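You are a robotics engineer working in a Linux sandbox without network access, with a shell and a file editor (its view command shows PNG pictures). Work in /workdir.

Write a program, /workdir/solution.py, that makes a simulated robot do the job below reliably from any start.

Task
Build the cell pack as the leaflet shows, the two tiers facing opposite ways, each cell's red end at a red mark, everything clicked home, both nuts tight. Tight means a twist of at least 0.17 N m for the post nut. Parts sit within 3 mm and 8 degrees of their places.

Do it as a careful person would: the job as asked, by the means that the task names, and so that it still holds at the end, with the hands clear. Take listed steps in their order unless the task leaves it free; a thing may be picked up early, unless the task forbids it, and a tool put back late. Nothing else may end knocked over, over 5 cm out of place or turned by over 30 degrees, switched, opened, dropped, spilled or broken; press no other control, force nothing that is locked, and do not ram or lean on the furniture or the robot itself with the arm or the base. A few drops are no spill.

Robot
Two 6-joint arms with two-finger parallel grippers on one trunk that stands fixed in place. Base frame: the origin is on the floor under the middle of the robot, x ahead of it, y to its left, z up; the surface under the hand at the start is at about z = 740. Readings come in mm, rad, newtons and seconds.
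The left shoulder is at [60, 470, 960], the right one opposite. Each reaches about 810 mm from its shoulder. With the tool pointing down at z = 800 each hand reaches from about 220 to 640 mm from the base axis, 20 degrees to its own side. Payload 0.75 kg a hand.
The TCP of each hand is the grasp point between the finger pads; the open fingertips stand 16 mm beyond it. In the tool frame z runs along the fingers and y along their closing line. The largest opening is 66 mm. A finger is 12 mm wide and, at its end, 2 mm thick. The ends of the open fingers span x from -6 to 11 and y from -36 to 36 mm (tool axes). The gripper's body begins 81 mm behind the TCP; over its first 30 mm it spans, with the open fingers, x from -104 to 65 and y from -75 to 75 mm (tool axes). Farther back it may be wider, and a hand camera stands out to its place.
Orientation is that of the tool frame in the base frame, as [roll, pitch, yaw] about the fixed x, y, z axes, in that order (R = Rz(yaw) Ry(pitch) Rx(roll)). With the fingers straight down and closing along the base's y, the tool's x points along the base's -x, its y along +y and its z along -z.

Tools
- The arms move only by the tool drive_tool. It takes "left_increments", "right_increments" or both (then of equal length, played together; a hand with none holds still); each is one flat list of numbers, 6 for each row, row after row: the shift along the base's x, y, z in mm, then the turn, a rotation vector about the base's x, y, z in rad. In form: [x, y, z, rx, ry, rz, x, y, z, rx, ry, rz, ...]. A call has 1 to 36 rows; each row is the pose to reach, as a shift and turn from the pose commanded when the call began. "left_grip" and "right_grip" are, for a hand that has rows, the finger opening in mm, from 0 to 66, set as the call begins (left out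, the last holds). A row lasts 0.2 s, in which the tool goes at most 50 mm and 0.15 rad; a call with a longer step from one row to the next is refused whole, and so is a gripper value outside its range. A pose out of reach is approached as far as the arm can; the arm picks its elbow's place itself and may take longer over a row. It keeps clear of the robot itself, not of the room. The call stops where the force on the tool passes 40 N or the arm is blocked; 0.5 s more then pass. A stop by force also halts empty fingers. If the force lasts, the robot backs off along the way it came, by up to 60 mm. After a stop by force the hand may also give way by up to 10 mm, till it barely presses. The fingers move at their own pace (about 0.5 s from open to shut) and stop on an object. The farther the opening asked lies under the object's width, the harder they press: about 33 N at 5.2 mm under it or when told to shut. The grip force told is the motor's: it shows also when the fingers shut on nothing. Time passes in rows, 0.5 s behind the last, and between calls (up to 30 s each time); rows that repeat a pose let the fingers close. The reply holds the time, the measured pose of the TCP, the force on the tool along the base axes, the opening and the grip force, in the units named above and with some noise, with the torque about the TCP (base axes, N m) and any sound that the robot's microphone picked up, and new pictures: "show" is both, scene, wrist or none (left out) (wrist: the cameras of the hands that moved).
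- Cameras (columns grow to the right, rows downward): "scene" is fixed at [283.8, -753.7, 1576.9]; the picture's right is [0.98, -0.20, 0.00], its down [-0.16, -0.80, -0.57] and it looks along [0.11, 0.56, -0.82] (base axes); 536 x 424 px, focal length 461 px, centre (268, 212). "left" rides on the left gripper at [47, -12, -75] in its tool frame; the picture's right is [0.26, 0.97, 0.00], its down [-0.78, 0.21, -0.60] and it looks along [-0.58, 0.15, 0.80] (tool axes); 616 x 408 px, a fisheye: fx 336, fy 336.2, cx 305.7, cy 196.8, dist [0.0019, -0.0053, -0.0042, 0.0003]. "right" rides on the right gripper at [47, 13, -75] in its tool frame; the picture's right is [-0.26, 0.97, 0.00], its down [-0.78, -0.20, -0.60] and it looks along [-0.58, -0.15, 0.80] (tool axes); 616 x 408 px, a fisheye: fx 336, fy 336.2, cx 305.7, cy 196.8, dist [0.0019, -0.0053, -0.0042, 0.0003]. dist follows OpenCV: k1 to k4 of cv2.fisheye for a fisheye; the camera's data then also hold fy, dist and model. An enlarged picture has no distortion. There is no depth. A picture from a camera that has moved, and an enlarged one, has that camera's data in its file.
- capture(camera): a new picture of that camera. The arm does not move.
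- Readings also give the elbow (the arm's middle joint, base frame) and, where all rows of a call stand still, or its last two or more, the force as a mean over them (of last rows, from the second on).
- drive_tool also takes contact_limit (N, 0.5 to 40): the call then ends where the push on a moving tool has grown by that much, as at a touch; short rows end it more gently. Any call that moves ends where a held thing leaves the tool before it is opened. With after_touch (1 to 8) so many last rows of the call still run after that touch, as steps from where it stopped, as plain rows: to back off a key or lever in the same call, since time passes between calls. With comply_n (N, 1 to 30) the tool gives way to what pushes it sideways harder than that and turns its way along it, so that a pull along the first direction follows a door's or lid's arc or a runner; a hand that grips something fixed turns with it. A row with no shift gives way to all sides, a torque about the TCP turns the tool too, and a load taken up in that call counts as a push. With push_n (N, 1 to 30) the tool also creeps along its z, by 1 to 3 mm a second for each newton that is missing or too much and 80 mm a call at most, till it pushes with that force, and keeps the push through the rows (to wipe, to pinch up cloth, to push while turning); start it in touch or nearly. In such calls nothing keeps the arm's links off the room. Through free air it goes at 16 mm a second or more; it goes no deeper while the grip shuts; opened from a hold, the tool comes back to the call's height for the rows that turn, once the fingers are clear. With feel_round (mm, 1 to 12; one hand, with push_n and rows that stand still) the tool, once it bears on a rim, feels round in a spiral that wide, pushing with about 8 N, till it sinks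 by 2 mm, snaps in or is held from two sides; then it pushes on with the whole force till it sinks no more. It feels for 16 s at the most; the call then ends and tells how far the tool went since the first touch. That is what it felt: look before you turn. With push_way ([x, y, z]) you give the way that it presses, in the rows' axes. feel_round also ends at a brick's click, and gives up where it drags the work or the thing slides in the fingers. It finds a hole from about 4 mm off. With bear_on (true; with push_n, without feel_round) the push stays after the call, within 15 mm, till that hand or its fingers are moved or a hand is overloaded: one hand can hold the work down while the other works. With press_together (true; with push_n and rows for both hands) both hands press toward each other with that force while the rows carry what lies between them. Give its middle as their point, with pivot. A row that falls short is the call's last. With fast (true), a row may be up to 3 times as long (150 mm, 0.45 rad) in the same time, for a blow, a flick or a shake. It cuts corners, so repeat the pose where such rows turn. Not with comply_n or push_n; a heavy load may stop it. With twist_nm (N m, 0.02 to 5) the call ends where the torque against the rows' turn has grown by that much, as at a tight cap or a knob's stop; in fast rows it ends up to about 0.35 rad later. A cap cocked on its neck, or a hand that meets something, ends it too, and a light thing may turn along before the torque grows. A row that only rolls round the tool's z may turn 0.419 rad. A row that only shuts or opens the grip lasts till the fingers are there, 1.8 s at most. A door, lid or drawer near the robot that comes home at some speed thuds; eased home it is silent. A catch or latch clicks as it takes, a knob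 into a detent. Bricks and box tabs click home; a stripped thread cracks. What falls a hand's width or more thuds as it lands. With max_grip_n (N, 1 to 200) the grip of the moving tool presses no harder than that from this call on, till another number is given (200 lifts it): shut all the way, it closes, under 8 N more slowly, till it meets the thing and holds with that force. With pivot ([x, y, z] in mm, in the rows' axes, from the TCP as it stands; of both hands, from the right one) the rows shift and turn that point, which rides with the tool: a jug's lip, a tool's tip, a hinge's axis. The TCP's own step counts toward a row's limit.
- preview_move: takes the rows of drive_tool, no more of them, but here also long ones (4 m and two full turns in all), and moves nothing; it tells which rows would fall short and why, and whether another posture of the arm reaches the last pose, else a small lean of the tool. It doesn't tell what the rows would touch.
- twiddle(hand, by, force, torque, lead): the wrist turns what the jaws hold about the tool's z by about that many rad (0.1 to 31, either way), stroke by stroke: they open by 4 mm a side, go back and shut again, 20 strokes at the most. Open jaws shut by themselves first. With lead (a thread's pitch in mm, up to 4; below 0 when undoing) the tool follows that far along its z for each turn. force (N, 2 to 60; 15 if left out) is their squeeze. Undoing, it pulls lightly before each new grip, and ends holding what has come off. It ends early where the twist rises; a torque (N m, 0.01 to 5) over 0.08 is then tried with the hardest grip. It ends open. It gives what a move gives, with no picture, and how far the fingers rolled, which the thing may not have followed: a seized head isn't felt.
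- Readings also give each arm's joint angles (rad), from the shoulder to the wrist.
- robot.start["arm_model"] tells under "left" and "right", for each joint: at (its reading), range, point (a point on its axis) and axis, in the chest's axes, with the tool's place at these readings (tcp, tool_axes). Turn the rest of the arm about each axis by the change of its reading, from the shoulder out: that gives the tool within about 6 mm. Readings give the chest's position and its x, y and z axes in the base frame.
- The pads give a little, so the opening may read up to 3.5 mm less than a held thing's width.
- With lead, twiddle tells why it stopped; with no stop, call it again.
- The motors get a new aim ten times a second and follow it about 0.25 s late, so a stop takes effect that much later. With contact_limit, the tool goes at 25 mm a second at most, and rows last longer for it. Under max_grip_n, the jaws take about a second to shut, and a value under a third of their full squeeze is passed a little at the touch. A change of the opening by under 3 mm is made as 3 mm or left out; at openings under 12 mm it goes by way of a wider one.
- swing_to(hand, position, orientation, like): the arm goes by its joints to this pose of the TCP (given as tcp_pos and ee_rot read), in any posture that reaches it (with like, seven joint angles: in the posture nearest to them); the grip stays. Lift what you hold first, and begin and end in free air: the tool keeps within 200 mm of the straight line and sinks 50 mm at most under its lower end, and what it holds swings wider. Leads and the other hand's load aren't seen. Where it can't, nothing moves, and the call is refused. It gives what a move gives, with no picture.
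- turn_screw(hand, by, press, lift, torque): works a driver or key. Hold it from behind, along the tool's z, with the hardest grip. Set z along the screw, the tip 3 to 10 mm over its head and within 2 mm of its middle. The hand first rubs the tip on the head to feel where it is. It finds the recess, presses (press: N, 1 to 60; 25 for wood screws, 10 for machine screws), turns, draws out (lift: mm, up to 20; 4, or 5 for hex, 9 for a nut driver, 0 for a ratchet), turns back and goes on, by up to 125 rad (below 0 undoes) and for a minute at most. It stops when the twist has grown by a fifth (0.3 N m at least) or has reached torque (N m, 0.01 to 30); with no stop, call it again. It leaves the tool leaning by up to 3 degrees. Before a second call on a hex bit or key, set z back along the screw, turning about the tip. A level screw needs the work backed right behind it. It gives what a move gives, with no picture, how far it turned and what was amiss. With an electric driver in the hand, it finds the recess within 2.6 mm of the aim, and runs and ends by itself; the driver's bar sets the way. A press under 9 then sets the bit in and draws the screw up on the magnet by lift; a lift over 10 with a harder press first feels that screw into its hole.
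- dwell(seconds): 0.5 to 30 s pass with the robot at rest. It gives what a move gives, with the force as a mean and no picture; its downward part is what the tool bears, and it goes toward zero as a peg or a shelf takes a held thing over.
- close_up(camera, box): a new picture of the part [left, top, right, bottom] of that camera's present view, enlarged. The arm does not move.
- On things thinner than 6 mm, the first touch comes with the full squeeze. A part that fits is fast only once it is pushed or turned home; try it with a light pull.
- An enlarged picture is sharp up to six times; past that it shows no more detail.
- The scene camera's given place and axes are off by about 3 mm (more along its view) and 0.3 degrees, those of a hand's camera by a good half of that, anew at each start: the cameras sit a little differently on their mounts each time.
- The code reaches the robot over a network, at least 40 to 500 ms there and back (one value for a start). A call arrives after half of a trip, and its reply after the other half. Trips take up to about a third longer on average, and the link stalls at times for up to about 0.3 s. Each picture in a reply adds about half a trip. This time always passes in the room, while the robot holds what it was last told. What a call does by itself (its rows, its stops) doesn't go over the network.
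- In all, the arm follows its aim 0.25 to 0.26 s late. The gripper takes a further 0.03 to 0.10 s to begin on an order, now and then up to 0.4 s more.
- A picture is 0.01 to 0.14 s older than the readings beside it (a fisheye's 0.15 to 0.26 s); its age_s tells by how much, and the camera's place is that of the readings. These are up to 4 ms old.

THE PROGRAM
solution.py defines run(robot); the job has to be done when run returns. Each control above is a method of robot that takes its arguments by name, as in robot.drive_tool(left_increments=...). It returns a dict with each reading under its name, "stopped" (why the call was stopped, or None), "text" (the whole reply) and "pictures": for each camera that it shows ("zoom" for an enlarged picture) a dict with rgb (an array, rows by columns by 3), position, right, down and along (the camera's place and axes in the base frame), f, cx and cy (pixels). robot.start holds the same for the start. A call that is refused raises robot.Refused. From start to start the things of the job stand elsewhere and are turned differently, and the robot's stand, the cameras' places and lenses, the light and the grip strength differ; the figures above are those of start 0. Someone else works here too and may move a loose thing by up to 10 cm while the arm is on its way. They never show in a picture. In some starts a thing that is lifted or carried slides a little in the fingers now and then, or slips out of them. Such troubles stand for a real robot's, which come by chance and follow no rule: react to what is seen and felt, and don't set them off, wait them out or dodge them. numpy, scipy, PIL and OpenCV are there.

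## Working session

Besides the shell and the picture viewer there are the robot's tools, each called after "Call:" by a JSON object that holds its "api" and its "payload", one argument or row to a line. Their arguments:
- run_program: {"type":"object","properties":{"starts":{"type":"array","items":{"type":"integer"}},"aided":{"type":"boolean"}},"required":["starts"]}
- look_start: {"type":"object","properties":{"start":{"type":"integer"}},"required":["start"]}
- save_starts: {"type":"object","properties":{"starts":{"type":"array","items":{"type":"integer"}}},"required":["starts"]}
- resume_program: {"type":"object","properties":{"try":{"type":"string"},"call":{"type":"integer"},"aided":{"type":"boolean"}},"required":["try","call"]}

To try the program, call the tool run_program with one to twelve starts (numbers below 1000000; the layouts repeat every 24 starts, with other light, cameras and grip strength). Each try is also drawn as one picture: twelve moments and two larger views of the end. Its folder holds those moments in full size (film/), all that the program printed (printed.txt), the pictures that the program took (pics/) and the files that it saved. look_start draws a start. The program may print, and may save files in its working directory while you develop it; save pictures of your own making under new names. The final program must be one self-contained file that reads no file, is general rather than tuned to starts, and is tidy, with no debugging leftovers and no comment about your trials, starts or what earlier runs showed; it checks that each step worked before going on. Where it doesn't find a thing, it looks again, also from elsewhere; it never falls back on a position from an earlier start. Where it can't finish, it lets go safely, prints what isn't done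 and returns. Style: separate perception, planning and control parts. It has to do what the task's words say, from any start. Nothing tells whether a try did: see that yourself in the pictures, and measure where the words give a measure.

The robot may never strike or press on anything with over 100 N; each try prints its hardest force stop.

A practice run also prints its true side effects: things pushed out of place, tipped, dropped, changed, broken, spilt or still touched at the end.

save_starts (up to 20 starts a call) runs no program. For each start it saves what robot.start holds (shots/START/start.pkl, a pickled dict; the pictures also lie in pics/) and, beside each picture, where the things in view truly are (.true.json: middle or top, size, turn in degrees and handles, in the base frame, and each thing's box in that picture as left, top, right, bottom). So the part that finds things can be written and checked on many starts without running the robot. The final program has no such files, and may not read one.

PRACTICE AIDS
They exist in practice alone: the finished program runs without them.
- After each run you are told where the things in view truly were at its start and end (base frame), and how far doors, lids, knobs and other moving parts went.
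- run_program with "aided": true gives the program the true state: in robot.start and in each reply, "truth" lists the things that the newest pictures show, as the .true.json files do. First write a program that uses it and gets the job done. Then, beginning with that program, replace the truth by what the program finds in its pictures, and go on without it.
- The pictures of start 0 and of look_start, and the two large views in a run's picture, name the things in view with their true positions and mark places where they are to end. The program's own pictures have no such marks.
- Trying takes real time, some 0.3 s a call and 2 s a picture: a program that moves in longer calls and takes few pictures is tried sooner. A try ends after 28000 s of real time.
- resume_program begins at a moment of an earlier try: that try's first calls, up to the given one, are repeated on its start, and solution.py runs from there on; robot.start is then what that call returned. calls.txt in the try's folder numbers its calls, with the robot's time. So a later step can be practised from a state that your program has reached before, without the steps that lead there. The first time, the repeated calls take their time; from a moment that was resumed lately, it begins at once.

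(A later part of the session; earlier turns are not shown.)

```bash
cd /workdir; cat src/e_world.py; grep -n "def plan_push" -A32 src/g_plan.py; grep -n -i "cover" runs/058_start128/log.txt | head -80
```

```text
# =====================================================================================
# What is known of the room
# =====================================================================================

class Thing:
    """A part and its pose. It has a `seat` once it is in the pack, and a `landmark` while it serves the calibration.

    `evidence` is how well it has been seen, `failures` how often the work on it has gone wrong, and `eluded` whether a grip missed it.
    `setbacks` are the tool's poses from which it could not be seen or had.
    """

    def __init__(self, kind, place):
        self.kind, self.place = kind, place
        self.landmark, self.seat, self.held, self.clicked = None, None, False, False
        self.evidence, self.failures, self.eluded, self.setbacks = 0.0, 0, False, []

    @property
    def loose(self):
        return not (self.seat or self.held)

    @property
    def shallowness(self):
        """By how much a grip on it may fall short of its depth: the more, the more often it could not be had."""
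        return 1.0 + np.clip(self.failures - 1, 0, 3)

    @property
    def middle(self):
        return apply(self.place, self.kind.shape[0].middle)


class Relief:
    """The heights of the room's surfaces on a grid of 1 mm."""

    CORNER, SIZE = np.array([140, -800]), np.array([630, 1600])
    # For the fingertips, the shanks and the hand's body: the least room beside and under them, and what is ample.
    TIGHT, AMPLE, TRAVEL = ((1, 0.2), (3, 1), (11, 4)), ((4, 0.2), (7, 5), (20, 12)), ((14, 14), (16, 14), (24, 14))

    def __init__(self, bodies):
        self.layers = {0: np.zeros(self.SIZE, np.float32)}
        for solids, place in bodies:
            for solid in solids:
                self.add(solid, place)

    def add(self, solid, place):
        outline = apply(place, solid.points)[:, :2] - self.CORNER
        low, high = (np.clip(v, 0, self.SIZE).astype(int) for v in (np.ceil(outline.min(0)), outline.max(0) + 1))
        xs, ys = (np.arange(low[k], high[k], dtype=np.float32) + self.CORNER[k] - np.float32(place[k, 3]) for k in (0, 1))
        top, bottom = np.float32(np.inf), np.float32(-np.inf)
        for (a, b, c), d in zip(solid.planes[:, :3] @ place[:3, :3].T, solid.planes[:, 3]):
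            level = np.add.outer(np.float32(a) * xs + np.float32(d), np.float32(b) * ys) / np.float32(-c if abs(c) > 1e-5 else -1e-5)
            top, bottom = (top, np.maximum(bottom, level)) if c < -1e-5 else (np.minimum(top, level), bottom)
        window = self.layers[0][low[0]:high[0], low[1]:high[1]]
        np.maximum(window, np.where(top >= bottom, top + np.float32(place[2, 3]), 0), out=window)

    def height(self, points, radius=0):
        """The highest surface within a radius of each point, or with a radius below 0 the lowest."""
        if radius not in self.layers:
            spread = cv2.dilate if radius > 0 else cv2.erode
            self.layers[radius] = spread(self.layers[0], np.ones((2 * abs(radius) + 1,) * 2, np.uint8))
        rows, columns = (np.clip(points[..., k] - (self.CORNER[k] - 0.5), 0, self.SIZE[k] - 1).astype(np.intp) for k in (0, 1))
        return self.layers[radius][rows, columns]

    def room(self, tools, clouds, margins):
        """For each pose of the tool, by how much the clouds of points on it could sink before one lacks its margins."""
        least = np.full(len(tools), np.inf)
        for cloud, (beside, under) in zip(clouds, margins):
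            for k in range(0, len(tools), 200):
                some = tools[k:k + 200].astype(np.float32)
                points = cloud.astype(np.float32) @ some[:, :3, :3].transpose(0, 2, 1) + some[:, None, :3, 3]
                least[k:k + 200] = np.minimum(least[k:k + 200], (points[..., 2] - self.height(points, beside)).min(1) - under)
        return least


class World:
    def __init__(self):
        self.things, self.tops = [], (None, None)
        self.unseen = [([box((150, 770), (-800, 800), (TABLE_Z, 822), GROUND)], np.eye(4))]

    def add(self, kind, place):
        self.things.append(Thing(kind, place))
        return self.things[-1]

    def all(self, kind):
        return [thing for thing in self.things if thing.kind is kind]

    def the(self, kind):
        return next(iter(self.all(kind)), None)

    def loose(self, kind):
        return [thing for thing in self.all(kind) if thing.loose]

    def complete(self):
        return all(len(self.all(kind)) >= count for kind, count in STOCK.items())

    def pack(self):
        """The base and all that has been put into it, from the bottom up."""
        return [self.the(BASE)] + sorted((thing for thing in self.things if thing.seat), key=lambda thing: LEAFLET.index(thing.seat))

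    def pack_shape(self):
        return BASE.shape + [solid for thing in self.pack()[1:] if thing.kind is not COVER for solid in thing.seat.shape]

    def seated_in(self, seat):
        return next((thing for thing in self.things if thing.seat is seat), None)

    def used_up(self, kind):
        return sum(not thing.loose for thing in self.all(kind)) >= STOCK.get(kind, 1)

    def seat_fallen(self):
        """Count a loose part that has fallen into an empty seat as put there, unless it has been found astray before."""
        for seat in LEAFLET:
            home = self.the(BASE).place @ seat.home
            for thing, twin in product(self.loose(seat.kind), seat.kind.twins):
                off = apply(thing.place @ twin, seat.guides) - apply(home, seat.guides)
                inside = np.abs(off[:, :2]).max() < 3 and -4 < off[:, 2].min() and off[:, 2].max() < seat.entry - seat.bite
                if inside and thing.place[2, 2] > 0.8 and not thing.failures and not self.seated_in(seat):
                    thing.seat, thing.place = seat, home

    def on_pack(self, thing):
        x, y, _ = apply(inv(self.the(BASE).place), thing.middle)
        return abs(x) < PLATE_SPAN[0][1] + 8 and abs(y) < PLATE_SPAN[1][1] + 8

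    def platforms(self):
        """The relief of the large parts, on which small ones may lie."""
        bodies = [(thing.kind.shape, thing.place) for thing in self.things if thing.seat or (thing.kind in LARGE and not thing.held)]
        key = [place.round(1).tobytes() for _, place in bodies]
        if key != self.tops[0]:
            self.tops = key, Relief(bodies)
        return self.tops[1]

    def move_pack(self, place):
        for thing in self.pack():
            thing.place = place @ thing.seat.home if thing.seat else place

    def bodies(self, without=()):
        return [(thing.kind.shape, thing.place) for thing in self.things if thing not in without]

    def relief(self, without=(), reserved=()):
        return Relief(self.bodies(without) + self.unseen + list(reserved) + [(STAND_SHAPE, np.eye(4))]
                      + [(SURROUNDINGS, mat.place) for mat in self.all(MAT)])
266:def plan_push(arm, relief, top, gap, yaws, now):
267-    """The tool's pose in which the fingertips best press on the spot `top`."""
268-    tools = fingertip_poses(top, yaws)
269-    costs = np.array([2 * (1 + tool[2, 2]) + 0.1 * np.linalg.norm(between(now, tool)[3:]) for tool in tools])
270-    free = relief.room(raised(tools, 1), hand_cloud(gap, gap)[1:], Relief.TIGHT[1:]) >= 0
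271-    costs += np.where(free, reach_costs(arm, tools, 25), np.inf)
272-    return tools[costs.argmin()] if np.isfinite(costs.min()) else None
273-
274-
275-def clearing_shifts(arms, relief, thing):
276-    """Shifts over free ground, at most one step down, that give the fingers more room round a cramped or leaning part; the best first."""
277-    def cost(step):
278-        spot = thing.middle + step
279-        place = shift(*spot[:2], relief.height(spot, -5)) @ lying
280-        stances = [Stances(arm, relief, thing.kind, place, ((22, 0.0), (16, 0.7), (10, 2.0)), 1.0) for arm in arms]
281-        fall = max(points[:, 2].min() - relief.height(spot, -5), 0)
282-        return min((stance.costs + grasps_of(thing.kind)[2]).min() for stance in stances) + np.linalg.norm(step) / 80 + fall / 5
283-
284-    axis = np.abs(thing.place[2, :3]).argmax()
285-    up = thing.place[:3, axis] * np.sign(thing.place[2, axis])
286-    lying = thing.kind.resting(spin(unit(np.cross(up, EZ)) * np.arccos(min(up[2], 1))) @ thing.place)
287-    lying = shift(*-apply(lying, thing.kind.shape[0].middle)[:2]) @ lying
288-    points = thing.middle + (apply(thing.place, thing.kind.skin) - thing.middle) * [0.9, 0.9, 1]
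289-    ceiling, shares = np.maximum(points[:, 2] + 2, relief.height(points)), np.linspace(0, 1, 20)[:, None, None]
290-    steps = [rot(EZ * towards * DEG) @ EX * length for length in (14, 22, 32, 48, 70, 100, 140) for towards in range(0, 360, 15)]
291-    steps = [step for step in steps if (relief.height(points + shares * step) <= ceiling).all()
292-             and relief.height(thing.middle + step, -15) > points[:, 2].min() - 13]
293-    costs, worst = np.array([cost(step) for step in steps]), cost(np.zeros(3)) - 0.7 if up[2] > 0.95 else np.inf
294-    return [steps[k] for k in np.argsort(costs) if costs[k] < worst]
295-
296-
297-class Shove:
298-    """How an arm shoves a small part by a `step`: with the fingertips a `gap` apart, from the pose `tool` just behind the part.
20:  210 c108   covers ['0.48(307 -163 750)', '0.37(304 -163 760)', '0.32(297 -144 780)', '0.24(300 -393 750)']
21:  226 c112   measure cover 0.79 178 [ -0.28   0.87   1.27  -0.38 -13.74  -2.05]
23:  235 c117   measure cover 0.78 153 [-2.09  0.64 -1.5  -1.09  1.39  1.28]
421: 1746 c1062   measure cover 0.79 160 [ 0.73 -0.57  3.37  1.16  1.18 -1.27]
426: 1766 c1074   let go cover 40.80
429: 1787 c1084   measure cover 0.76 101 [-0.11  1.66 -0.12  0.1  -0.38 -3.06]
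432: 1796 c1091   let go cover 16.40
433: 1796 c1091 FAILED the cover slipped out of the fingers
438: 1831 c1108   covers ['0.20(339 30 780)', '0.20(288 -102 760)', '0.19(296 -98 780)', '0.19(339 22 790)']
439: 1847 c1114   measure cover 0.70 115 [-1.14 11.75 11.78  2.22 -0.11 -4.49]
441: 1856 c1119   measure cover 0.69 80 [  5.67  -1.37  -8.43 -28.8    7.84   1.85]
442: 1865 c1123   measure cover 0.37 91 [ 0.91  1.25  0.19 -1.81  2.15  0.35]
443: 1874 c1127   measure cover 0.21 53 [ -5.7   12.26  -8.07  -2.54 -60.47  -0.93]
444: 1886 c1132   measure cover 0.25 64 [  2.7    1.88  -5.72 -19.37  -1.57  15.63]
445: 1899 c1138   measure cover 0.43 62 [ 1.06 -3.71 -0.06  1.94 -3.19  0.91]
446: 1908 c1143   measure cover 0.12 24 [ 0.48  0.57 -0.61  1.92  1.58  1.09]
447: 1915 c1147   measure cover 0.53 56 [-0.77  0.01 -1.47 -0.25 -2.04 -0.24]
448: 1925 c1152   measure cover 0.55 102 [-17.09 -10.42   1.15   5.14 -15.02  89.79]
449: 1935 c1157   measure cover 0.60 81 [-1.76 -8.51 20.61 17.12 -6.07  2.9 ]
450: 1944 c1161   measure cover 0.60 49 [  0.28   4.68   0.46 -24.07   1.67  -5.86]
451: 1956 c1167   measure cover 0.67 97 [-2.37  2.25  6.67 -2.42 -0.01 -0.4 ]
453: 1966 c1172   measure cover 0.70 69 [ 6.19  4.72 -7.48  4.91  7.51 -0.43]
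454: 1974 c1176   measure cover 0.36 82 [-0.36  1.36 -1.91  4.77  2.31  1.07]
456: 1983 c1181   measure cover 0.17 41 [  0.42   2.66   3.4   15.31 -26.73 -12.8 ]
457: 1995 c1186   measure cover 0.41 64 [ -8.2   -4.45 -13.21   1.94  22.71  -0.64]
463: 2156 c1272   covers ['0.22(366 335 750)', '0.21(291 -4 780)', '0.20(369 338 760)', '0.20(394 -487 750)']
464: 2184 c1278   measure cover 0.05 21 [ -1.62  -5.06  26.69 -26.75  -1.63   0.08]
465: 2193 c1283   measure cover 0.30 49 [ 10.64  11.36  24.49 -25.83   1.3    6.42]
466: 2205 c1288   measure cover 0.21 44 [ 14.41 -10.62  28.06  -0.29 -34.54   1.03]
467: 2219 c1294   measure cover 0.42 51 [ 1.52  2.9   0.81 22.52  2.53 10.12]
468: 2229 c1299   measure cover 0.48 55 [  0.23   6.99  20.24 -44.69   7.01  15.34]
469: 2240 c1304   measure cover 0.19 55 [-10.23   9.34   0.79  -3.51   3.75 -26.81]
470: 2254 c1310   measure cover 0.05 22 [ -1.62   3.21  16.2  -23.41   2.88  -1.57]
471: 2264 c1315   measure cover 0.66 106 [-0.11 -0.7   2.36  0.29 -0.06 -2.5 ]
473: 2274 c1320   measure cover 0.21 39 [  9.09  -4.35  19.63  -2.43 -38.66   2.93]
474: 2284 c1325   measure cover 0.66 109 [-2.12 -1.49 10.57 -7.87  7.42 -1.57]
476: 2290 c1329   measure cover 0.18 39 [ 2.89  2.1  -3.59 -2.05 -1.95  1.03]
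478: 2300 c1335   measure cover 0.60 57 [ 12.67  11.76  20.38   1.64 -72.73  16.74]
480: 2309 c1339   measure cover 0.64 105 [ 6.38 -0.59 -3.61  7.91 -1.34  0.88]
482: 2317 c1342   let go cover 0.00
483: 2319 c1343 FAILED the fingers did not get hold of the cover
488: 2341 c1354   measure cover 0.49 62 [-33.03 -12.74  20.13  19.02   8.97   1.47]
491: 2357 c1358   measure cover 0.02 7 [  0.18   4.24 -10.66 -24.73  -1.04   2.49]
493: 2381 c1368   covers ['0.18(347 316 750)', '0.16(472 441 780)', '0.16(409 393 780)', '0.16(370 337 760)']
494: 2390 c1372   measure cover 0.59 88 [ -7.98  -2.94  34.46 -50.15 -15.62  -7.89]
495: 2401 c1377   measure cover 0.53 55 [ 21.2    2.34  23.85 -19.97   5.22  10.05]
496: 2412 c1382   measure cover 0.15 60 [-5.41 -9.07 14.52  0.48  8.03 -0.41]
497: 2417 c1386   measure cover 0.03 18 [ -1.71  -0.91  16.06 -30.    -5.1    2.73]
498: 2427 c1391   measure cover 0.11 20 [11.36  4.52  2.59 -7.23  3.75 25.73]
499: 2437 c1396   measure cover 0.02 12 [  0.52   2.64  11.91 -29.85  -4.41   2.41]
500: 2445 c1401   measure cover 0.15 45 [ -0.7   -1.13   0.21  23.84 -23.82   7.37]
501: 2455 c1406   measure cover 0.50 53 [  5.24  -4.74  -5.28 -12.74 -30.89 -13.1 ]
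502: 2466 c1411   measure cover 0.00 0 [0. 0. 0. 0. 0. 0.]
503: 2471 c1415   measure cover 0.21 43 [  3.75  -8.2   15.57   7.26 -29.57  -7.33]
504: 2481 c1420   measure cover 0.31 50 [  5.86   8.46  14.43 -24.9    0.52   2.73]
505: 2491 c1425   measure cover 0.19 44 [ 10.05  -2.84  18.58  -0.83 -32.67  -0.66]
511: 2679 c1520   covers ['0.23(346 313 750)', '0.21(300 -370 750)', '0.20(282 -56 780)', '0.18(304 -370 760)']
512: 2707 c1526   measure cover 0.45 87 [ -7.99 -12.38  37.65 -67.1  -14.67 -10.36]
513: 2718 c1531   measure cover 0.70 70 [19.86 -3.2  20.53  6.2   5.4  -3.64]
514: 2729 c1536   measure cover 0.38 79 [ -4.23 -11.79  29.07 -38.9  -15.01  -5.88]
515: 2738 c1542   measure cover 0.17 63 [-1.27  1.34 -0.02  1.45  0.57  0.51]
516: 2748 c1547   measure cover 0.46 62 [ -0.47  -6.91   2.6   -0.15 -28.75  -0.43]
517: 2756 c1551   measure cover 0.24 61 [-0.24 -1.19 -1.66 -0.49 -0.32 -0.77]
518: 2762 c1555   measure cover 0.72 113 [ 2.52  4.36 -2.65  4.11 -1.66  2.54]
520: 2771 c1560   measure cover 0.90 90 [-0.5  -2.98  7.83 -9.09  8.8  -1.03]
521: 2780 c1564   measure cover 0.70 138 [-1.57 -6.48  5.17 -3.25  0.7   0.62]
524: 2796 c1570   measure cover 0.91 120 [-1.84 -5.27 -2.58 -4.4   2.06  3.29]
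529: 2821 c1583   let go cover 20.00
531: 2825 c1586 approach l cove(288 122 756 y90 e0) cost 0.89 tilts 16 15 w 20.00 32.00 to cover
532: 2834 c1591   measure cover 0.85 100 [ 2.07 -2.05  3.11 -0.93 -0.65  3.32]
544: 2874 c1620   enter cover [0. 0.] [5.42 1.16] aside 3.6 
545: 2874 c1620   let go cover 20.00
553: 2903 c1640   seated cover 0.60 105 [ 0.04  0.01  1.57 -0.12 -0.05  0.02]
560: 2924 c1655   seated cover 0.50 71 [ 0.02  0.01  1.08 -0.15  0.03  0.02]
562: 2930 c1660   seated cover 0.31 63 [-0.05 -0.01  9.73 -0.15 -0.32  0.03]
564: 2938 c1665   seated cover 0.50 69 [ 0.08  0.02 11.77 -0.27  0.02  0.05]
565: 2938 c1665 FAILED the cover does not sit in its place
567: 2947 c1671 approach l cove(486 4 836 y89 e0) cost 0.91 tilts 15 15 w 20.00 32.00 to cover
568: 2954 c1675   measure cover 0.81 48 [ 0.11  0.94  0.09 -2.36 -0.68 -1.15]
572: 2962 c1679   let go cover 0.00
```

```bash
cd /workdir; sed -n 418,438p runs/058_start128/log.txt | cut -c1-220; echo ...; sed -n 518,640p runs/058_start128/log.txt | cut -c1-200
```

```text
 1732 c1056   released gree(485 -16 832 y89 e42) in pack [  0.04 -19.79  71.25   0.52   0.41   0.08] gap 39.60
 1735 c1058 == checkpoint green fuse
 1735 c1058 approach r cove(304 -162 754 y93 e0) cost 8.54 tilts 41 52 w 40.20 52.20 to [271.95 -77.41 780.  ]
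 1746 c1062   measure cover 0.79 160 [ 0.73 -0.57  3.37  1.16  1.18 -1.27]
 1746 c1062   seen [ 0.73 -0.57  3.37  1.16  1.18 -1.27] ok
 1751 c1065   grasp miss [ 0.69 -0.03 -0.23 -0.18 -0.07  0.03] gap 40.80 12.60
 1761 c1071   held 0.83 131 [ 0.25  0.05 -0.16  0.62 -0.14  0.31]
 1765 c1073   sink 10.50 [-1.32 -0.84 -3.7 ] F [-6.6, -7.1, 10.4]
 1766 c1074   let go cover 40.80
 1768 c1075   released cove(280 -60 781 y16 e0) in pack [-214.23  -84.17   29.31   29.17  111.24  110.58] gap 52.80
 1770 c1077 approach l cove(280 -60 781 y16 e0) cost 2.05 tilts 45 45 w 20.00 32.00 to [294.  60. 740.]
 1787 c1084   measure cover 0.76 101 [-0.11  1.66 -0.12  0.1  -0.38 -3.06]
 1787 c1084   seen [-0.11  1.66 -0.12  0.1  -0.38 -3.06] ok
 1794 c1090   grasp miss [-0.31  0.19 -0.57 -0.09  0.12  0.17] gap 20.00 12.80
 1796 c1091   let go cover 16.40
 1796 c1091 FAILED the cover slipped out of the fingers
 1797 c1092 STOPPED swing_to stopped (left hand): the held thing left the tool; the commanded pose is now the measured one
 1797 c1092   text ['stopped (left hand): the held thing left the tool; the commanded pose is now the measured one']
 1804 c1097   pack True [ 1.89 -1.23  0.58 -0.07 -0.78 -0.2 ] [486.56   2.97 750.96]
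 1804 c1097 !! look_for cove(281 -59 800 y21 e0)
 1831 c1108   covers ['0.20(339 30 780)', '0.20(288 -102 760)', '0.19(296 -98 780)', '0.19(339 22 790)']
...
 2762 c1555   measure cover 0.72 113 [ 2.52  4.36 -2.65  4.11 -1.66  2.54]
 2762 c1555   open side 0.26
 2771 c1560   measure cover 0.90 90 [-0.5  -2.98  7.83 -9.09  8.8  -1.03]
 2780 c1564   measure cover 0.70 138 [-1.57 -6.48  5.17 -3.25  0.7   0.62]
 2780 c1564   open side 0.26
 2780 c1564 approach l cove(282 -58 783 y-133 e0) cost 1.97 tilts 44 45 w 20.00 32.00 to [294. 120. 740.]
 2796 c1570   measure cover 0.91 120 [-1.84 -5.27 -2.58 -4.4   2.06  3.29]
 2796 c1570   seen [-1.84 -5.27 -2.58 -4.4   2.06  3.29] ok
 2802 c1573   grasp miss [ 0.86  0.   -0.24 -0.01 -0.18  0.1 ] gap 20.00 13.10
 2816 c1580   held 0.40 34 [-0.17 -0.28  0.05 -0.85  1.81  0.12]
 2820 c1582   sink 11.19 [-4.09  2.6  -9.32] F [-2.8, 3.5, 8.2]
 2821 c1583   let go cover 20.00
 2822 c1584   released cove(288 122 756 y90 e0) in pack [-200.66  117.01  -13.85    0.51    1.92    0.45] gap 32.00
 2825 c1586 approach l cove(288 122 756 y90 e0) cost 0.89 tilts 16 15 w 20.00 32.00 to cover
 2834 c1591   measure cover 0.85 100 [ 2.07 -2.05  3.11 -0.93 -0.65  3.32]
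 2834 c1591   seen [ 2.07 -2.05  3.11 -0.93 -0.65  3.32] ok
 2840 c1594   grasp miss [ 0.87  1.71 -0.67  0.14 -0.12  0.19] gap 20.00 12.30
 2853 c1601   held 0.54 27 [ 0.01  0.06 -0.02  0.09  0.15  0.07]
 2854 c1602   pack True [-0.41  1.23 -0.57  0.01  0.43 -0.33] [486.16   4.44 750.4 ]
 2859 c1606   unsteady 2
 2859 c1607   held 0.53 26 [ 0.17  0.79 -0.22  1.34  1.44  0.71]
 2860 c1608   pack True [ 0.37 -0.09  0.05  0.02 -0.01 -0.  ] [486.53   4.35 750.45]
 2867 c1614   align 1.73 -> 0.20 in 6, above 7.1
 2869 c1615   sink 14.10 [-2.43 -0.68 -9.51] F [-0.3, -0.9, 4.5]
 2872 c1617   press 3 [-2.25 -2.03 -1.51] from [-1.34 -1.87  2.59] tilt13 [-13.   9.   2.]
 2874 c1620   held 0.65 41 [-0.02  0.34 -0.01 -0.12  2.74  0.49]
 2874 c1620   enter cover [0. 0.] [5.42 1.16] aside 3.6 
 2874 c1620   let go cover 20.00
 2876 c1621   released cove(485 2 831 y88 e0) in pack [-1.58 -3.14 60.89 -3.21 -0.05 -0.52] gap 32.00
 2882 c1626   pack True [-0.21 -0.03 -0.07 -0.01  0.03  0.2 ] [486.32   4.32 750.38]
 2884 c1627   align 0.88 -> 0.88 in 0, above 6.1
 2886 c1628   sink 8.12 [ 0.39 -0.3  -0.29] F [-15.9, 15.5, 4.4]
 2892 c1632 STOPPED drive_tool stopped in row 5 (left hand): the force on the tool passed its limit at 40 N (the readings are from after the 
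 2894 c1633   press 21 [ 1.32 -2.3  11.21] from [ 0.3  -0.73  7.83] tilt22 [-9.  8. -2.]
 2903 c1639   pack True [ 0.22 -0.32  0.69 -0.06 -0.42  0.19] [486.53   3.99 751.07]
 2903 c1640   seated cover 0.60 105 [ 0.04  0.01  1.57 -0.12 -0.05  0.02]
 2908 c1643   pack True [-0.53 -0.42 -0.59 -0.08  0.48 -0.27] [486.01   3.58 750.48]
 2910 c1644   align 1.00 -> 1.00 in 0, above 4.0
 2912 c1645   sink 5.98 [-0.15 -0.26 -1.47] F [-3.7, 4.0, 7.5]
 2915 c1647 STOPPED drive_tool stopped in row 2 (left hand): the force on the tool passed its limit at 55 N (the readings are from after the 
 2916 c1648   press 42 [-1.49 -0.7   7.2 ] from [-0.32 -0.01  4.52] tilt15 [-9.  8. -2.]
 2924 c1654   pack True [ 0.37  0.08  0.86  0.03 -0.46  0.18] [486.38   3.65 751.34]
 2924 c1655   seated cover 0.50 71 [ 0.02  0.01  1.08 -0.15  0.03  0.02]
 2930 c1659   pack True [-0.96  0.11 -0.52  0.04  0.3  -0.08] [485.42   3.77 750.82]
 2930 c1660   seated cover 0.31 63 [-0.05 -0.01  9.73 -0.15 -0.32  0.03]
 2938 c1664   pack True [ 1.58  0.2   0.47  0.06 -0.34 -0.06] [487.     3.97 751.29]
 2938 c1665   seated cover 0.50 69 [ 0.08  0.02 11.77 -0.27  0.02  0.05]
 2938 c1665 FAILED the cover does not sit in its place
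 2947 c1671   pack True [ 0.04 -0.21 -0.73  0.08 -0.08  0.21] [487.04   3.76 750.56]
 2947 c1671 approach l cove(486 4 836 y89 e0) cost 0.91 tilts 15 15 w 20.00 32.00 to cover
 2954 c1675   measure cover 0.81 48 [ 0.11  0.94  0.09 -2.36 -0.68 -1.15]
 2954 c1675   seen [ 0.11  0.94  0.09 -2.36 -0.68 -1.15] ok
 2960 c1678   grasp miss [-0.66  0.14 -1.94 -0.31  0.25  0.12] gap 20.40 16.60
 2962 c1679 STOPPED drive_tool stopped in row 4 (left hand): the held thing left the tool; the commanded pose is now the measured one
 2962 c1679   let go cover 0.00
 2962 c1679 FAILED the cover slipped out of the fingers
 2971 c1685   pack True [-0.02  0.06  0.08 -0.05  0.    0.02] [487.02   3.82 750.64]
 2971 c1685 !! look_for cove(487 4 860 y88 e0)
 2992 c1694   covers ['0.13(313 -60 760)', '0.12(362 -66 790)', '0.11(310 -30 780)', '0.10(307 -53 750)']
 3007 c1700   measure cover 0.55 74 [ 10.46   1.43   5.94  -0.07 -26.13  -0.38]
 3015 c1704   measure cover 0.67 123 [  7.26  -8.75  12.14   0.05 -32.22  -0.57]
 3015 c1704   open side 0.00
 3022 c1708   measure cover 0.09 14 [ -1.95  -8.79   8.26 -25.3    0.42  -2.64]
 3031 c1712   measure cover 0.36 66 [  1.13   0.27  16.13 -27.29 -23.72   8.84]
 3035 c1716   measure cover 0.38 58 [-12.01  -4.5   -7.45   0.63  29.55   0.56]
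 3041 c1721   measure cover 0.75 46 [ -5.07  -7.48 -11.54 -43.19  -1.24   8.63]
 3051 c1726   measure cover 0.77 59 [ -4.04  -2.62  11.67  25.57  -8.5  -10.83]
 3059 c1730   measure cover 0.26 52 [-2.    1.08 -2.2  -7.66 -8.16 -8.41]
 3065 c1734   measure cover 0.31 61 [  4.98  -2.12  14.9   32.18   6.5  -28.57]
 3076 c1739   unsteady 2
 3076 c1740   measure cover 0.17 20 [-0.07  0.32 -1.66 -2.11 -8.88 -4.64]
 3083 c1744   measure cover 0.57 75 [ -0.81  -0.34   4.11   2.81 -22.89  -3.61]
 3094 c1749   measure cover 0.51 64 [-5.2   3.45  2.47  1.47 33.7   3.4 ]
 3105 c1754   measure cover 0.18 64 [-7.28 -0.16  1.48 -1.85 -2.31  2.57]
 3115 c1759   measure cover 0.43 120 [-4.29  3.35  5.34  1.34  0.18  3.11]
 3115 c1759 !! survey 0 380
 3230 c1817   unsteady 2
 3299 c1854   surveyed 29 21
 3299 c1854   covers ['0.23(346 316 750)', '0.22(301 -404 750)', '0.20(306 -311 780)', '0.20(346 319 760)']
 3328 c1860   measure cover 0.45 85 [ -4.8   -7.69  27.79 -37.   -16.21  -5.96]
 3338 c1865   measure cover 0.52 62 [ 22.37  -5.62  24.46 -22.17   4.76  11.07]
 3349 c1870   measure cover 0.20 61 [ -5.43 -10.8   18.52   0.92   5.89  -0.26]
 3358 c1876   measure cover 0.15 60 [-3.26  4.48  2.15  4.59  3.16  2.65]
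 3368 c1881   measure cover 0.39 62 [-6.39 -3.3  17.15  0.63 19.6  -0.68]
 3376 c1885   measure cover 0.20 64 [ -4.14   4.15  -1.84   1.65 -22.38   0.2 ]
 3383 c1889   measure cover 0.41 61 [-3.01 -4.23 -1.8  -0.38  1.76 -0.45]
 3393 c1894   measure cover 0.21 46 [-1.61 -7.88 16.33 23.63 -8.99  2.09]
 3401 c1898   measure cover 0.57 73 [  0.03   4.08   3.28   2.48 -23.73   0.4 ]
 3413 c1904   measure cover 0.08 28 [ 0.94  3.98  7.16  1.68 -4.37  2.97]
 3422 c1909   measure cover 0.34 57 [-0.13 -2.56 11.95 21.31  1.29 10.1 ]
 3430 c1913   measure cover 0.15 55 [-0.94 -2.    1.3  -1.69 -4.93  4.33]
 3430 c1913 FAILED no cover is to be seen
 3440 c1919   pack True [-0.7  -0.26  0.42 -0.11  0.02 -0.21] [486.32   3.56 751.07]
 3440 c1919 !! survey 0 380
 3527 c1964   unsteady 3
 3571 c1986   unsteady 2
 3613 c2008   surveyed 25 21
 3613 c2008   covers ['0.21(366 335 760)', '0.21(298 -395 750)', '0.19(391 -467 780)', '0.18(394 -485 760)']
 3644 c2014   measure cover 0.05 20 [ -0.25  -1.1   15.72 -28.13  -0.14   1.14]
 3653 c2019   measure cover 0.68 109 [  9.32   5.99  22.22 -10.14 -22.77   5.39]
 3653 c2019   open side -0.01
 3663 c2024   measure cover 0.12 38 [  6.15  11.46 -18.61  -1.9   24.9   -4.27]
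 3671 c2028   measure cover 0.61 92 [ -1.39  12.58 -16.92  52.23  10.59  20.04]
 3678 c2032   measure cover 0.26 49 [-10.77 -12.98  13.9    0.46 -24.8    2.64]
 3688 c2038   measure cover 0.23 63 [ 0.26 -0.79 -1.22 -1.18 -1.27 -1.19]
 3698 c2043   measure cover 0.53 66 [ 6.12 -4.79 18.55 20.91 -2.88 -6.79]
 3706 c2047   measure cover 0.19 61 [ -0.85  -2.54  -2.26  -1.6  -26.66  -0.93]
 3713 c2051   measure cover 0.13 18 [-0.36 -1.97  1.56 -0.52 -0.93 -3.62]
 3723 c2056   measure cover 0.06 12 [-11.14  -6.     5.1    1.06  -2.49  20.92]
 3731 c2060   measure cover 0.09 11 [  2.84  -2.68  -2.2   -2.17 -26.44   7.02]
 3741 c2065   measure cover 0.04 15 [ 0.02 -0.03  0.02 -0.72  1.34 25.8 ]
 3747 c2069   measure cover 0.14 29 [-11.62  -0.22   7.93   0.84  29.8  -28.15]
 3755 c2073   measure cover 0.02 3 [  9.45  -1.17   4.66   1.7  -25.59  -0.45]
 3755 c2073 FAILED no cover is to be seen
 3765 c2078 FAILED cover
```

```bash
cd /workdir; cat src/f_find.py
```

```text
# =====================================================================================
# Perception: finding the parts
# =====================================================================================

class HandPicture(Picture):
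    """A picture of a hand's camera, whose pose follows the arm's calibration."""

    def __init__(self, data, arm, q, gap):
        super().__init__(data)
        self.arm, self.q, self.gap = arm, q, gap
        self.recalibrate()

    def recalibrate(self):
        self.tool = self.arm.true_pose(self.q)
        self.camera = self.tool @ self.arm.mount()
        self.screens = [(finger_shape(self.gap), inv(self.arm.mount()))]


class Finder:
    """Keeps the world and the arms' calibration in step with the pictures."""

    def __init__(self, world, arms):
        self.world, self.calibration = world, Calibration(arms)

    def sight_fingers(self, picture):
        """Learn from the fingertips in a picture how the camera sits on the hand."""
        picture.screens = []
        fit = fit_shape([picture], fingertip_shape(picture.gap), picture.tool, [2, 2, 2, 0.004, 0.004, 0.004], spacing=4)
        if fit.share > 0.5:
            fit.place, turn = inv(picture.tool) @ fit.place, np.kron(np.eye(2), picture.tool[:3, :3])
            fit.information = turn.T @ fit.information @ turn
            self.calibration.add_sighting(picture.arm, None, picture.arm.mount(), fit, None)
            self.calibration.solve(1)
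        picture.recalibrate()

    def fit_level(self, picture, thing, reach=None, swing=3):
        """Fit one of the large level parts, where it is expected or within a reach (along x and y) and a swing (degrees) of that."""
        shape, others, guesses = thing.kind.shape, self.world.bodies(without=[thing]), [thing.place]
        if thing.kind is BASE:
            shape, others = self.world.pack_shape(), self.world.bodies(without=self.world.pack())
        if reach is not None:
            top = thing.place[2, 3] + (7 if thing.kind is DECK else max(s.points[:, 2].max() for s in shape if s.radius > 80))
            strips = int(reach[1] / 70) + 1
            guesses = [search_shape(picture, shape, shift(y=reach[1] * (2 * k + 1 - strips) / strips) @ thing.place, top, (70 + swing, 125),
                                    (reach[0], reach[1] / strips), np.arange(-swing, swing + 1, 3) * DEG, 2.0)[1] for k in range(strips)]
        fits = [fit_shape([picture], shape, guess, [10, 10, 10, 0.07, 0.07, 0.07], others, 4 if reach is None else 6) for guess in guesses]
        best = max(fits, key=lambda fit: fit.share * min(fit.count, 100))
        best = fit_shape([picture], shape, best.place, [10, 10, 10, 0.07, 0.07, 0.07], others, 2)
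        return best if best.share > 0.6 and best.count > 60 else None

    def sight(self, picture, thing, reach=None):
        """Measure a large level part and improve the calibration by it. Returns its pose as this picture has it, or None."""
        fit = self.fit_level(picture, thing, reach)
        if fit is None:
            return None
        seen = inv(picture.camera) @ fit.place
        if thing.landmark is None:
            thing.landmark = self.calibration.add_place(flat(*fit.place[:2, 3], thing.place[2, 3], heading(fit.place[:, 0])))
        self.calibration.add_sighting(picture.arm, picture.q, picture.camera, fit, thing.landmark)
        self.calibration.solve(2)
        for other in self.world.things:
            if other.landmark is not None:
                other.place = self.calibration.places[other.landmark]
        picture.recalibrate()
        return picture.camera @ seen

    def ground(self, points, radius=0):
        """The level of the table, the mat or a large part under points: the highest within a radius, or for one below 0 the lowest."""
        x, y, _ = np.moveaxis(apply(inv(self.world.the(MAT).place), points), -1, 0)
        level = np.where((MAT_SPAN[0][0] < x) & (x < MAT_SPAN[0][1]) & (np.abs(y) < MAT_SPAN[1][1]), MAT_Z, TABLE_Z)
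        return np.maximum(level, self.world.platforms().height(points, radius))[()]

    def on_table(self, points, margin=0):
        x, y, _ = np.moveaxis(apply(inv(self.world.the(MAT).place), points), -1, 0)
        return (x > TABLE_SPAN[0][0] - margin) & (x < MAT_SPAN[0][1]) & (np.abs(y) < TABLE_SPAN[1][1]) & ((y > -440) | (x < -20))

    def neighbours(self, point, without=()):
        """The bodies that may hide something at a point or lie behind it."""
        return [(thing.kind.shape, thing.place) for thing in self.world.things if thing not in without
                and thing.kind is not COVER and np.linalg.norm(thing.middle - point) < 80 + thing.kind.shape[0].radius]

    def refit(self, picture, kind, place, without=(), reach=3.0, height_doubt=1.0):
        """Fit a small part near a pose. The fit's share is lessened where the part's tint is missing."""
        others = self.neighbours(place[:3, 3], without)
        fit = fit_shape([picture], kind.shape, place, [5, 5, height_doubt, 0.15, 0.15, 0.15], others, reach, spacing=5)
        fit.share *= min(1.0, 1.3 * self.tinted_share(picture, kind, fit.place, others)[0])
        return fit

    def measure(self, picture, thing):
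        """Fit a small part in an enlarged picture, which also tells its height and how it leans.

        A fuse's blades show faintly, so of its poses the one counts that explains the most edges, not the one that hides them.
        """
        def fitted(place):
            for reach in (4, 1.5):
                fit = self.refit(picture, kind, self.grounded(picture, kind, place), [thing], reach, 4)
                place = fit.place
            return fit

        def variants(place, steps):
            middle = apply(place, kind.shape[0].middle)
            return [shift(*middle + step[:3]) @ spin(step[3:]) @ shift(*-middle) @ place for step in steps]

        def best_of(places):
            return max(map(fitted, places), key=lambda fit: fit.share * (fit.count if bladed else 1))

        kind, sight, bladed = thing.kind, thing.middle - picture.camera[:3, 3], thing.kind in FUSES
        steps = np.vstack([np.r_[sight * 8 / sight[2], 0, 0, 0], np.eye(6)[3:] * 0.45])
        best = fitted(thing.place)
        if bladed or (best.share < kind.convincing + 0.1 and kind.tints):
            best = best_of([best.place, self.identify(picture, kind, picture.pixels(thing.middle), [thing]).place])
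        for _ in range(3):
            if bladed:
                best = best_of([best.place] + variants(best.place, [np.r_[0, 0, 0, np.pi * best.place[:3, 0]]]))
            if best.share > kind.convincing + 0.1:
                break
            before, best = best, best_of([best.place] + variants(best.place, np.vstack([steps, -steps])))
            if best.share < before.share + 0.03:
                break
        return best

    def grounded(self, picture, kind, place):
        """A pose moved along the line of sight till the part neither floats nor lies under the ground."""
        points, sight = apply(place, kind.skin), place[:3, 3] - picture.camera[:3, 3]
        over_lowest, over_highest = ((points[:, 2] - self.ground(points, radius)).min() for radius in (-4, 2))
        if kind is COVER:
            over_lowest = max(over_lowest, points[:, 2].min() - MAT_Z)
        return shift(*sight * (max(-2 - over_lowest, 0) - max(over_highest - 4, 0)) / sight[2]) @ place

    def tinted_share(self, picture, kind, place, others):
        """Of each coloured piece of a part, the least share that has its tint where it shows, and the least share that shows."""
        view, coloured, showing = inv(picture.camera), 1.0, 1.0
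        for solid, core, tint in zip(kind.shape, kind.cores, kind.tints):
            pixels = picture.pixels(apply(place, core))
            rays = picture.rays(pixels)
            depth, colour, _ = cast([(kind.shape, view @ place)], rays)
            shows = picture.inside(pixels, 3) & (cast(picture.screens + [(solids, view @ at) for solids, at in others], rays)[0] > depth - 3)
            own, showing = shows & (colour == solid.colour).all(1), min(showing, shows.mean())
            if own.mean() > 0.25:
                rgb = picture.sample(pixels[own], picture.rgb)
                glare = 0.7 * ramp(rgb[:, :2].min(1) / max(np.quantile(picture.rgb[::4, ::4, :2].min(2), 0.998), 200), 0.8, 0.9)
                coloured = min(coloured, float(np.maximum(tints(rgb[None])[0, :, tint], glare).mean()))
        return coloured, showing

    def identify(self, picture, kind, pixel, without=()):
        """The best fit of a kind of part to the patch of colour at a pixel."""
        line = picture.on_level(np.tile(pixel, (40, 1)), np.linspace(MAT_Z + 88, MAT_Z + 10, 40)[:, None])
        grounds = self.ground(line, -1)
        ground = grounds[np.argmax(np.r_[line[:-1, 2] < grounds[:-1] + 10, True])]
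        point = picture.on_level(pixel, ground + 10)
        nearby = [([solid for solid in with_tints(solids, kind.tints) if apply(at, solid.points)[:, 2].max() > ground - 3], at)
                  for solids, at in self.neighbours(point, without)]
        size, fits = kind.shape[0].radius + 14, []
        for rest in kind.rests:
            yaws = [0] if kind is NUT and abs(rest[2, 2]) > 0.9 else np.arange(0, 360, 15) * DEG
            guess = search_shape(picture, kind.shape, shift(*point[:2], ground) @ rest, ground + 10, (size, size), (22, 22), yaws, 1.5, nearby)[1]
            middle = apply(guess, kind.shape[0].middle)
            for turn in (0,) if kind is CELL or len(yaws) == 1 else (0, np.pi):
                fits.append(self.refit(picture, kind, flat(*middle, turn) @ shift(*-middle) @ guess, without))
                fits[-1].share *= 1 if rest is kind.rests[0] else 0.9
        best = max(fits, key=lambda fit: fit.share)
        return self.refit(picture, kind, self.grounded(picture, kind, best.place), without, 1.5)

    def recheck(self, picture, thing):
        """A new fit of a known small part, or None if too little of it shows."""
        if picture.scale(thing.middle) < 0.9 or self.tinted_share(picture, thing.kind, thing.place, self.neighbours(thing.middle, [thing]))[1] < 0.6:
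            return None
        fit = self.refit(picture, thing.kind, thing.place, [thing])
        if fit.share < 0.7:
            again = self.refit(picture, thing.kind, self.refit(picture, thing.kind, thing.place, [thing], 8.0).place, [thing])
            fit = again if again.share > fit.share else fit
        return fit

    def crowded(self, kind, place):
        """Whether a part would be inside another one."""
        return any(solid.distance(apply(inv(at) @ place, kind.cores[0])).min() < 0
                   for solids, at in self.neighbours(place[:3, 3]) if solids is not MAT.shape for solid in solids)

    def discover(self, picture, free):
        """Yield the kind and fit of each coloured part that lies on the pixels that are free for its tint."""
        free = free & (tints(picture.rgb) > 0.5)
        pixels = np.argwhere(free.any(2))[:, ::-1]
        points = picture.on_level(pixels, MAT_Z + 5)
        usable = picture.clear(pixels) & self.on_table(points, 30) & (np.linalg.norm(points - picture.camera[:3, 3], axis=1) < 380)
        free[pixels[~usable, 1], pixels[~usable, 0]] = False
        for alike in ((CELL,), (PLUG,), (GREEN_FUSE,), (YELLOW_FUSE, NUT)):
            kinds = [kind for kind in alike if not self.world.used_up(kind)]
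            while kinds:
                _, labels, sizes, middles = cv2.connectedComponentsWithStats(free[..., kinds[0].tints[0]].astype(np.uint8))
                k = 1 + sizes[1:, 4].argmax() if len(sizes) > 1 else 0
                if not k or sizes[k, 4] < (300 if CELL in kinds else 110) * picture.scale(picture.on_level(middles[k], MAT_Z)) ** 2:
                    break
                fit, kind = max(((self.identify(picture, kind, middles[k]), kind) for kind in kinds), key=lambda pair: pair[0].share)
                covered = picture.silhouette(kind.shape, fit.place, 3.0)
                if fit.share > 0.55 and self.tinted_share(picture, kind, fit.place, [])[1] > 0.6 and (covered & (labels == k)).any():
                    yield kind, fit
                    free[covered] = False
                else:
                    free[labels == k] = False

    @staticmethod
    def account_for(picture, free, thing, place):
        """Strike out of the pixels that are free for each tint those of a known thing; a seated plate hides what is under it."""
        if thing.kind not in LARGE:
            free[picture.silhouette(thing.kind.shape, place, 4.0)] = False
            return
        if thing.seat:
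            free[picture.silhouette(thing.kind.shape[:1], place, 0)] = True
        for tint in range(free.shape[2]):
            free[picture.silhouette(with_tints(thing.kind.shape, [tint]), place, 4.0), tint] = False

    def scan(self, picture):
        """Refit the coloured loose parts that a picture shows, add those that are new and forget those that are gone."""
        world, free, doubtful = self.world, np.ones((picture.height, picture.width, 4), bool), []
        for thing in world.pack() + [thing for thing in world.things if thing not in world.pack()]:
            fit = self.recheck(picture, thing) if thing.kind.tints and thing.loose else None
            if fit is not None and fit.share < 0.5:
                doubtful.append(thing)
                world.things.remove(thing)
            elif thing.kind not in (MAT, COVER):
                self.account_for(picture, free, thing, thing.place if fit is None else fit.place)
                if fit is not None and fit.share * fit.count > 0.7 * thing.evidence:
                    thing.place, thing.evidence = fit.place, fit.share * fit.count
        for kind, fit in self.discover(picture, free):
            if not self.crowded(kind, fit.place):
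                same = [old for old in doubtful if old.kind is kind and np.linalg.norm(old.place[:3, 3] - fit.place[:3, 3]) < 30]
                thing = doubtful.pop(doubtful.index(same[0])) if same else Thing(kind, fit.place)
                thing.place, thing.evidence = fit.place, fit.share * fit.count
                world.things.append(thing)
        for thing in doubtful:
            if not self.crowded(thing.kind, thing.place) and self.tinted_share(picture, thing.kind, thing.place, self.neighbours(thing.middle))[0] > 0.3:
                world.things.append(thing)

    def track_pack(self, picture, reach=4.0):
        """Measure where the pack stands. Returns whether it was found."""
        pack = self.world.pack()
        shape, others, place = self.world.pack_shape(), self.world.bodies(without=pack), pack[0].place
        fit = Fit(flat(*place[:2, 3], MAT_Z, heading(place[:, 0])))
        for limit, spread in ((reach, [5, 5, 1, 0.005, 0.005, 0.03]), (1.5, [2, 2, 2, 0.01, 0.01, 0.02])):
            fit = fit_shape([picture], shape, fit.place, spread, others, limit)
        if fit.share > 0.5 and fit.count > 40:
            self.world.move_pack(fit.place)
            return True
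        return False

    def fit_held(self, picture, thing):
        """Fit the part that is between the fingers: it can only have slid and turned in their plane.

        The clear cover has so many edges that it seems to fit wherever it is tried, so it is tried only where it was.
        """
        def fitted(slid, turned, reaches=(4, 1.5)):
            about = shift(*apply(picture.tool, TIP))
            fit = Fit(shift(z=-slid) @ about @ spin(axes[:, 1] * turned) @ inv(about) @ thing.place)
            for reach in reaches:
                fit = fit_shape([picture], kind.shape, fit.place, [2, 1, 1, 0.03, 0.1, 0.03], others, reach, 5, axes)
            return fit

        def merit(fit):
            moved_by = between(thing.place, fit.place)
            far = np.linalg.norm(moved_by[:3]) + 20 * np.linalg.norm(moved_by[3:])
            return fit.share ** 2 * fit.count * (0.2 + self.tinted_share(picture, kind, fit.place, others)[0]) / (1 + 0.05 * far)

        kind, others, axes = thing.kind, self.neighbours(thing.middle, [thing]), picture.tool[:3, :3]
        fits = [fitted(0, 0), fitted(0, 0, [1.5])]
        if max(fit.share for fit in fits) < kind.convincing + 0.1 and kind is not COVER:
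            fits += [fitted(*slip) for slip in ((4, 0), (8, 0), (-5, 0), (2, 0.2), (2, -0.2))]
        return max(fits, key=merit)

    def fit_seated(self, picture, thing, above=0.0):
        """Fit a part that is in its seat or about a height above it. Returns the fit, and the part's pose in the seat's frame."""
        home, others = self.world.the(BASE).place @ thing.seat.home, self.neighbours(thing.middle, [thing])
        fits = [fit_shape([picture], thing.kind.shape, shift(z=z) @ home, [0.3, 0.3, 4, 0.02, 0.02, 0.01], others, 2.5, 5)
                for z in {0.0, above / 2, above}]
        best = max(fits, key=lambda fit: fit.share)
        return best, inv(home) @ best.place

    def open_side(self, picture, cover):
        """Light through the cover's open side crosses one wall only. Returns how much bluer it is through its top than through its foot."""
        view, (width, length, height) = inv(picture.camera), COVER_SIZE
        pixels = corners(np.arange(0, picture.width, 4), np.arange(0, picture.height, 4), [0])[:, :2]
        rays, rgb = picture.rays(pixels), picture.sample(pixels, cv2.blur(picture.rgb, (5, 5))) + 1.0
        behind = cast(picture.screens + [(solids, view @ at) for solids, at in self.world.bodies([cover])], rays)[1]

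        def through(solids):
            return np.isfinite(cast([(solids, view @ cover.place)], rays)[0])

        def face(z, inset):
            return through([mark(around(0, width - inset), around(0, length - inset), z, SMOKE)])

        blue = np.full(len(pixels), np.nan)
        for ground in (MAT_BLUE, WOOD):
            over = (behind == ground).all(1)
            if (over & ~through(COVER.shape)).sum() > 100:
                tint = np.log(rgb[:, 2] / rgb[:, 0])
                blue[over] = tint[over] - np.median(tint[over & ~through(COVER.shape)])
        foot, top = (blue[face(z, 6) & ~face(height - z, 0) & np.isfinite(blue)] for z in (0, height))
        squarely = abs(unit(cover.middle - picture.camera[:3, 3]) @ cover.place[:3, 2])
        return ramp(squarely, 0.25, 0.5) * (np.quantile(top, 0.75) - np.quantile(foot, 0.75)) if min(len(foot), len(top)) > 40 else 0.0

    def bare_grounds(self, picture):
        """Masks of the pixels that show no known thing: over the table and mat together, over the mat, and over the table."""
        mat, size = self.world.the(MAT), (picture.width, picture.height)
        pixels = np.stack(np.meshgrid(np.arange(1.5, picture.width, 4), np.arange(1.5, picture.height, 4)), -1)
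        shown = picture.clear(pixels) & self.on_table(picture.on_level(pixels, TABLE_Z), -4)
        on_mat = self.ground(picture.on_level(pixels, MAT_Z - 4)) > TABLE_Z
        free = cv2.dilate(tints(picture.rgb)[..., (IS_GREEN, IS_TEAL)].max(2), np.ones((5, 5))) < 0.7
        for thing in self.world.things:
            if thing.kind is not COVER:
                free &= ~picture.silhouette(thing.kind.shape[2:] if thing is mat else thing.kind.shape, thing.place, 3.5)
        return [free & (cv2.erode(cv2.resize(mask.astype(np.uint8), size), np.ones((9, 9), np.uint8)) > 0)
                for mask in (shown, shown & on_mat, shown & ~on_mat)]

    def search_cover(self, pictures, middle, reach):
        """The likeliest poses of the clear cover within a reach of a point: where its bluish haze and its outlines show together."""
        step, masks, found = 1.5, [self.bare_grounds(picture) for picture in pictures], []
        xs, ys = (middle[k] + np.arange(-reach[k] - 50, reach[k] + 50, step) for k in (0, 1))

        @lru_cache(maxsize=None)
        def field(of, level):
            grid = np.stack(np.broadcast_arrays(xs[:, None], ys, level), -1)
            fields, worths = zip(*(of(picture, shown[0] if of is edge_field else shown[1:], grid) for picture, shown in zip(pictures, masks)))
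            return sum(fields) / (sum(worths) + 0.7)[..., None]

        for rest, ground in product(COVER.rests[:2] + COVER.rests[3:], (MAT_Z, TABLE_Z)):
            sizes, yaws = np.abs(rest[:3, :3]) @ COVER_SIZE, np.arange(0, 180, 4) * DEG
            seen = np.dstack([field(edge_field, ground + sizes[2]) + 0.7 * field(edge_field, ground), field(haze_field, MAT_Z + 6)])
            best, turned = np.zeros(seen.shape[:2], np.float32), np.zeros(seen.shape[:2])
            for yaw in yaws:
                template = rectangle_template(sizes[:2], yaw, step)
                match = sum(cv2.filter2D(seen[..., k], -1, template[..., k], borderType=cv2.BORDER_CONSTANT) for k in range(3))
                best, turned = np.maximum(best, match), np.where(match > best, yaw, turned)
            for _ in range(2):
                row, column = np.unravel_index(best.argmax(), best.shape)
                place = flat(xs[row], ys[column], ground, turned[row, column]) @ rest
                points = apply(place, COVER.skin)
                if 0.15 < np.mean(np.abs(self.ground(points) - ground) < 5):
                    found.append((best[row, column], place))
                best[np.hypot(xs[:, None] - xs[row], ys - ys[column]) < 60] = 0
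        return sorted(found, key=lambda pair: -pair[0])

    def open_ground(self, depth):
        """Spots where a loose part may lie, from left to right, between the table's front edge and a depth behind it."""
        spots = apply(self.world.the(MAT).place, corners(TABLE_SPAN[0][0] + np.arange(5, depth, 30), np.arange(-540, 541, 30), [0]))
        spots = spots[self.on_table(spots) & (self.ground(spots, 20) <= MAT_Z)]
        return spots[np.argsort(-spots[:, 1])]

    @staticmethod
    def shows_well(picture, spots):
        """Whether a picture would show the whole of a part at each spot."""
        ring = spots[:, None] + 27 * turns(2, np.arange(6) * np.pi / 3)[:, :, 0]
        return picture.clear(picture.pixels(ring)).all(1) & (np.linalg.norm(spots - picture.camera[:3, 3], axis=1) < 330)
```

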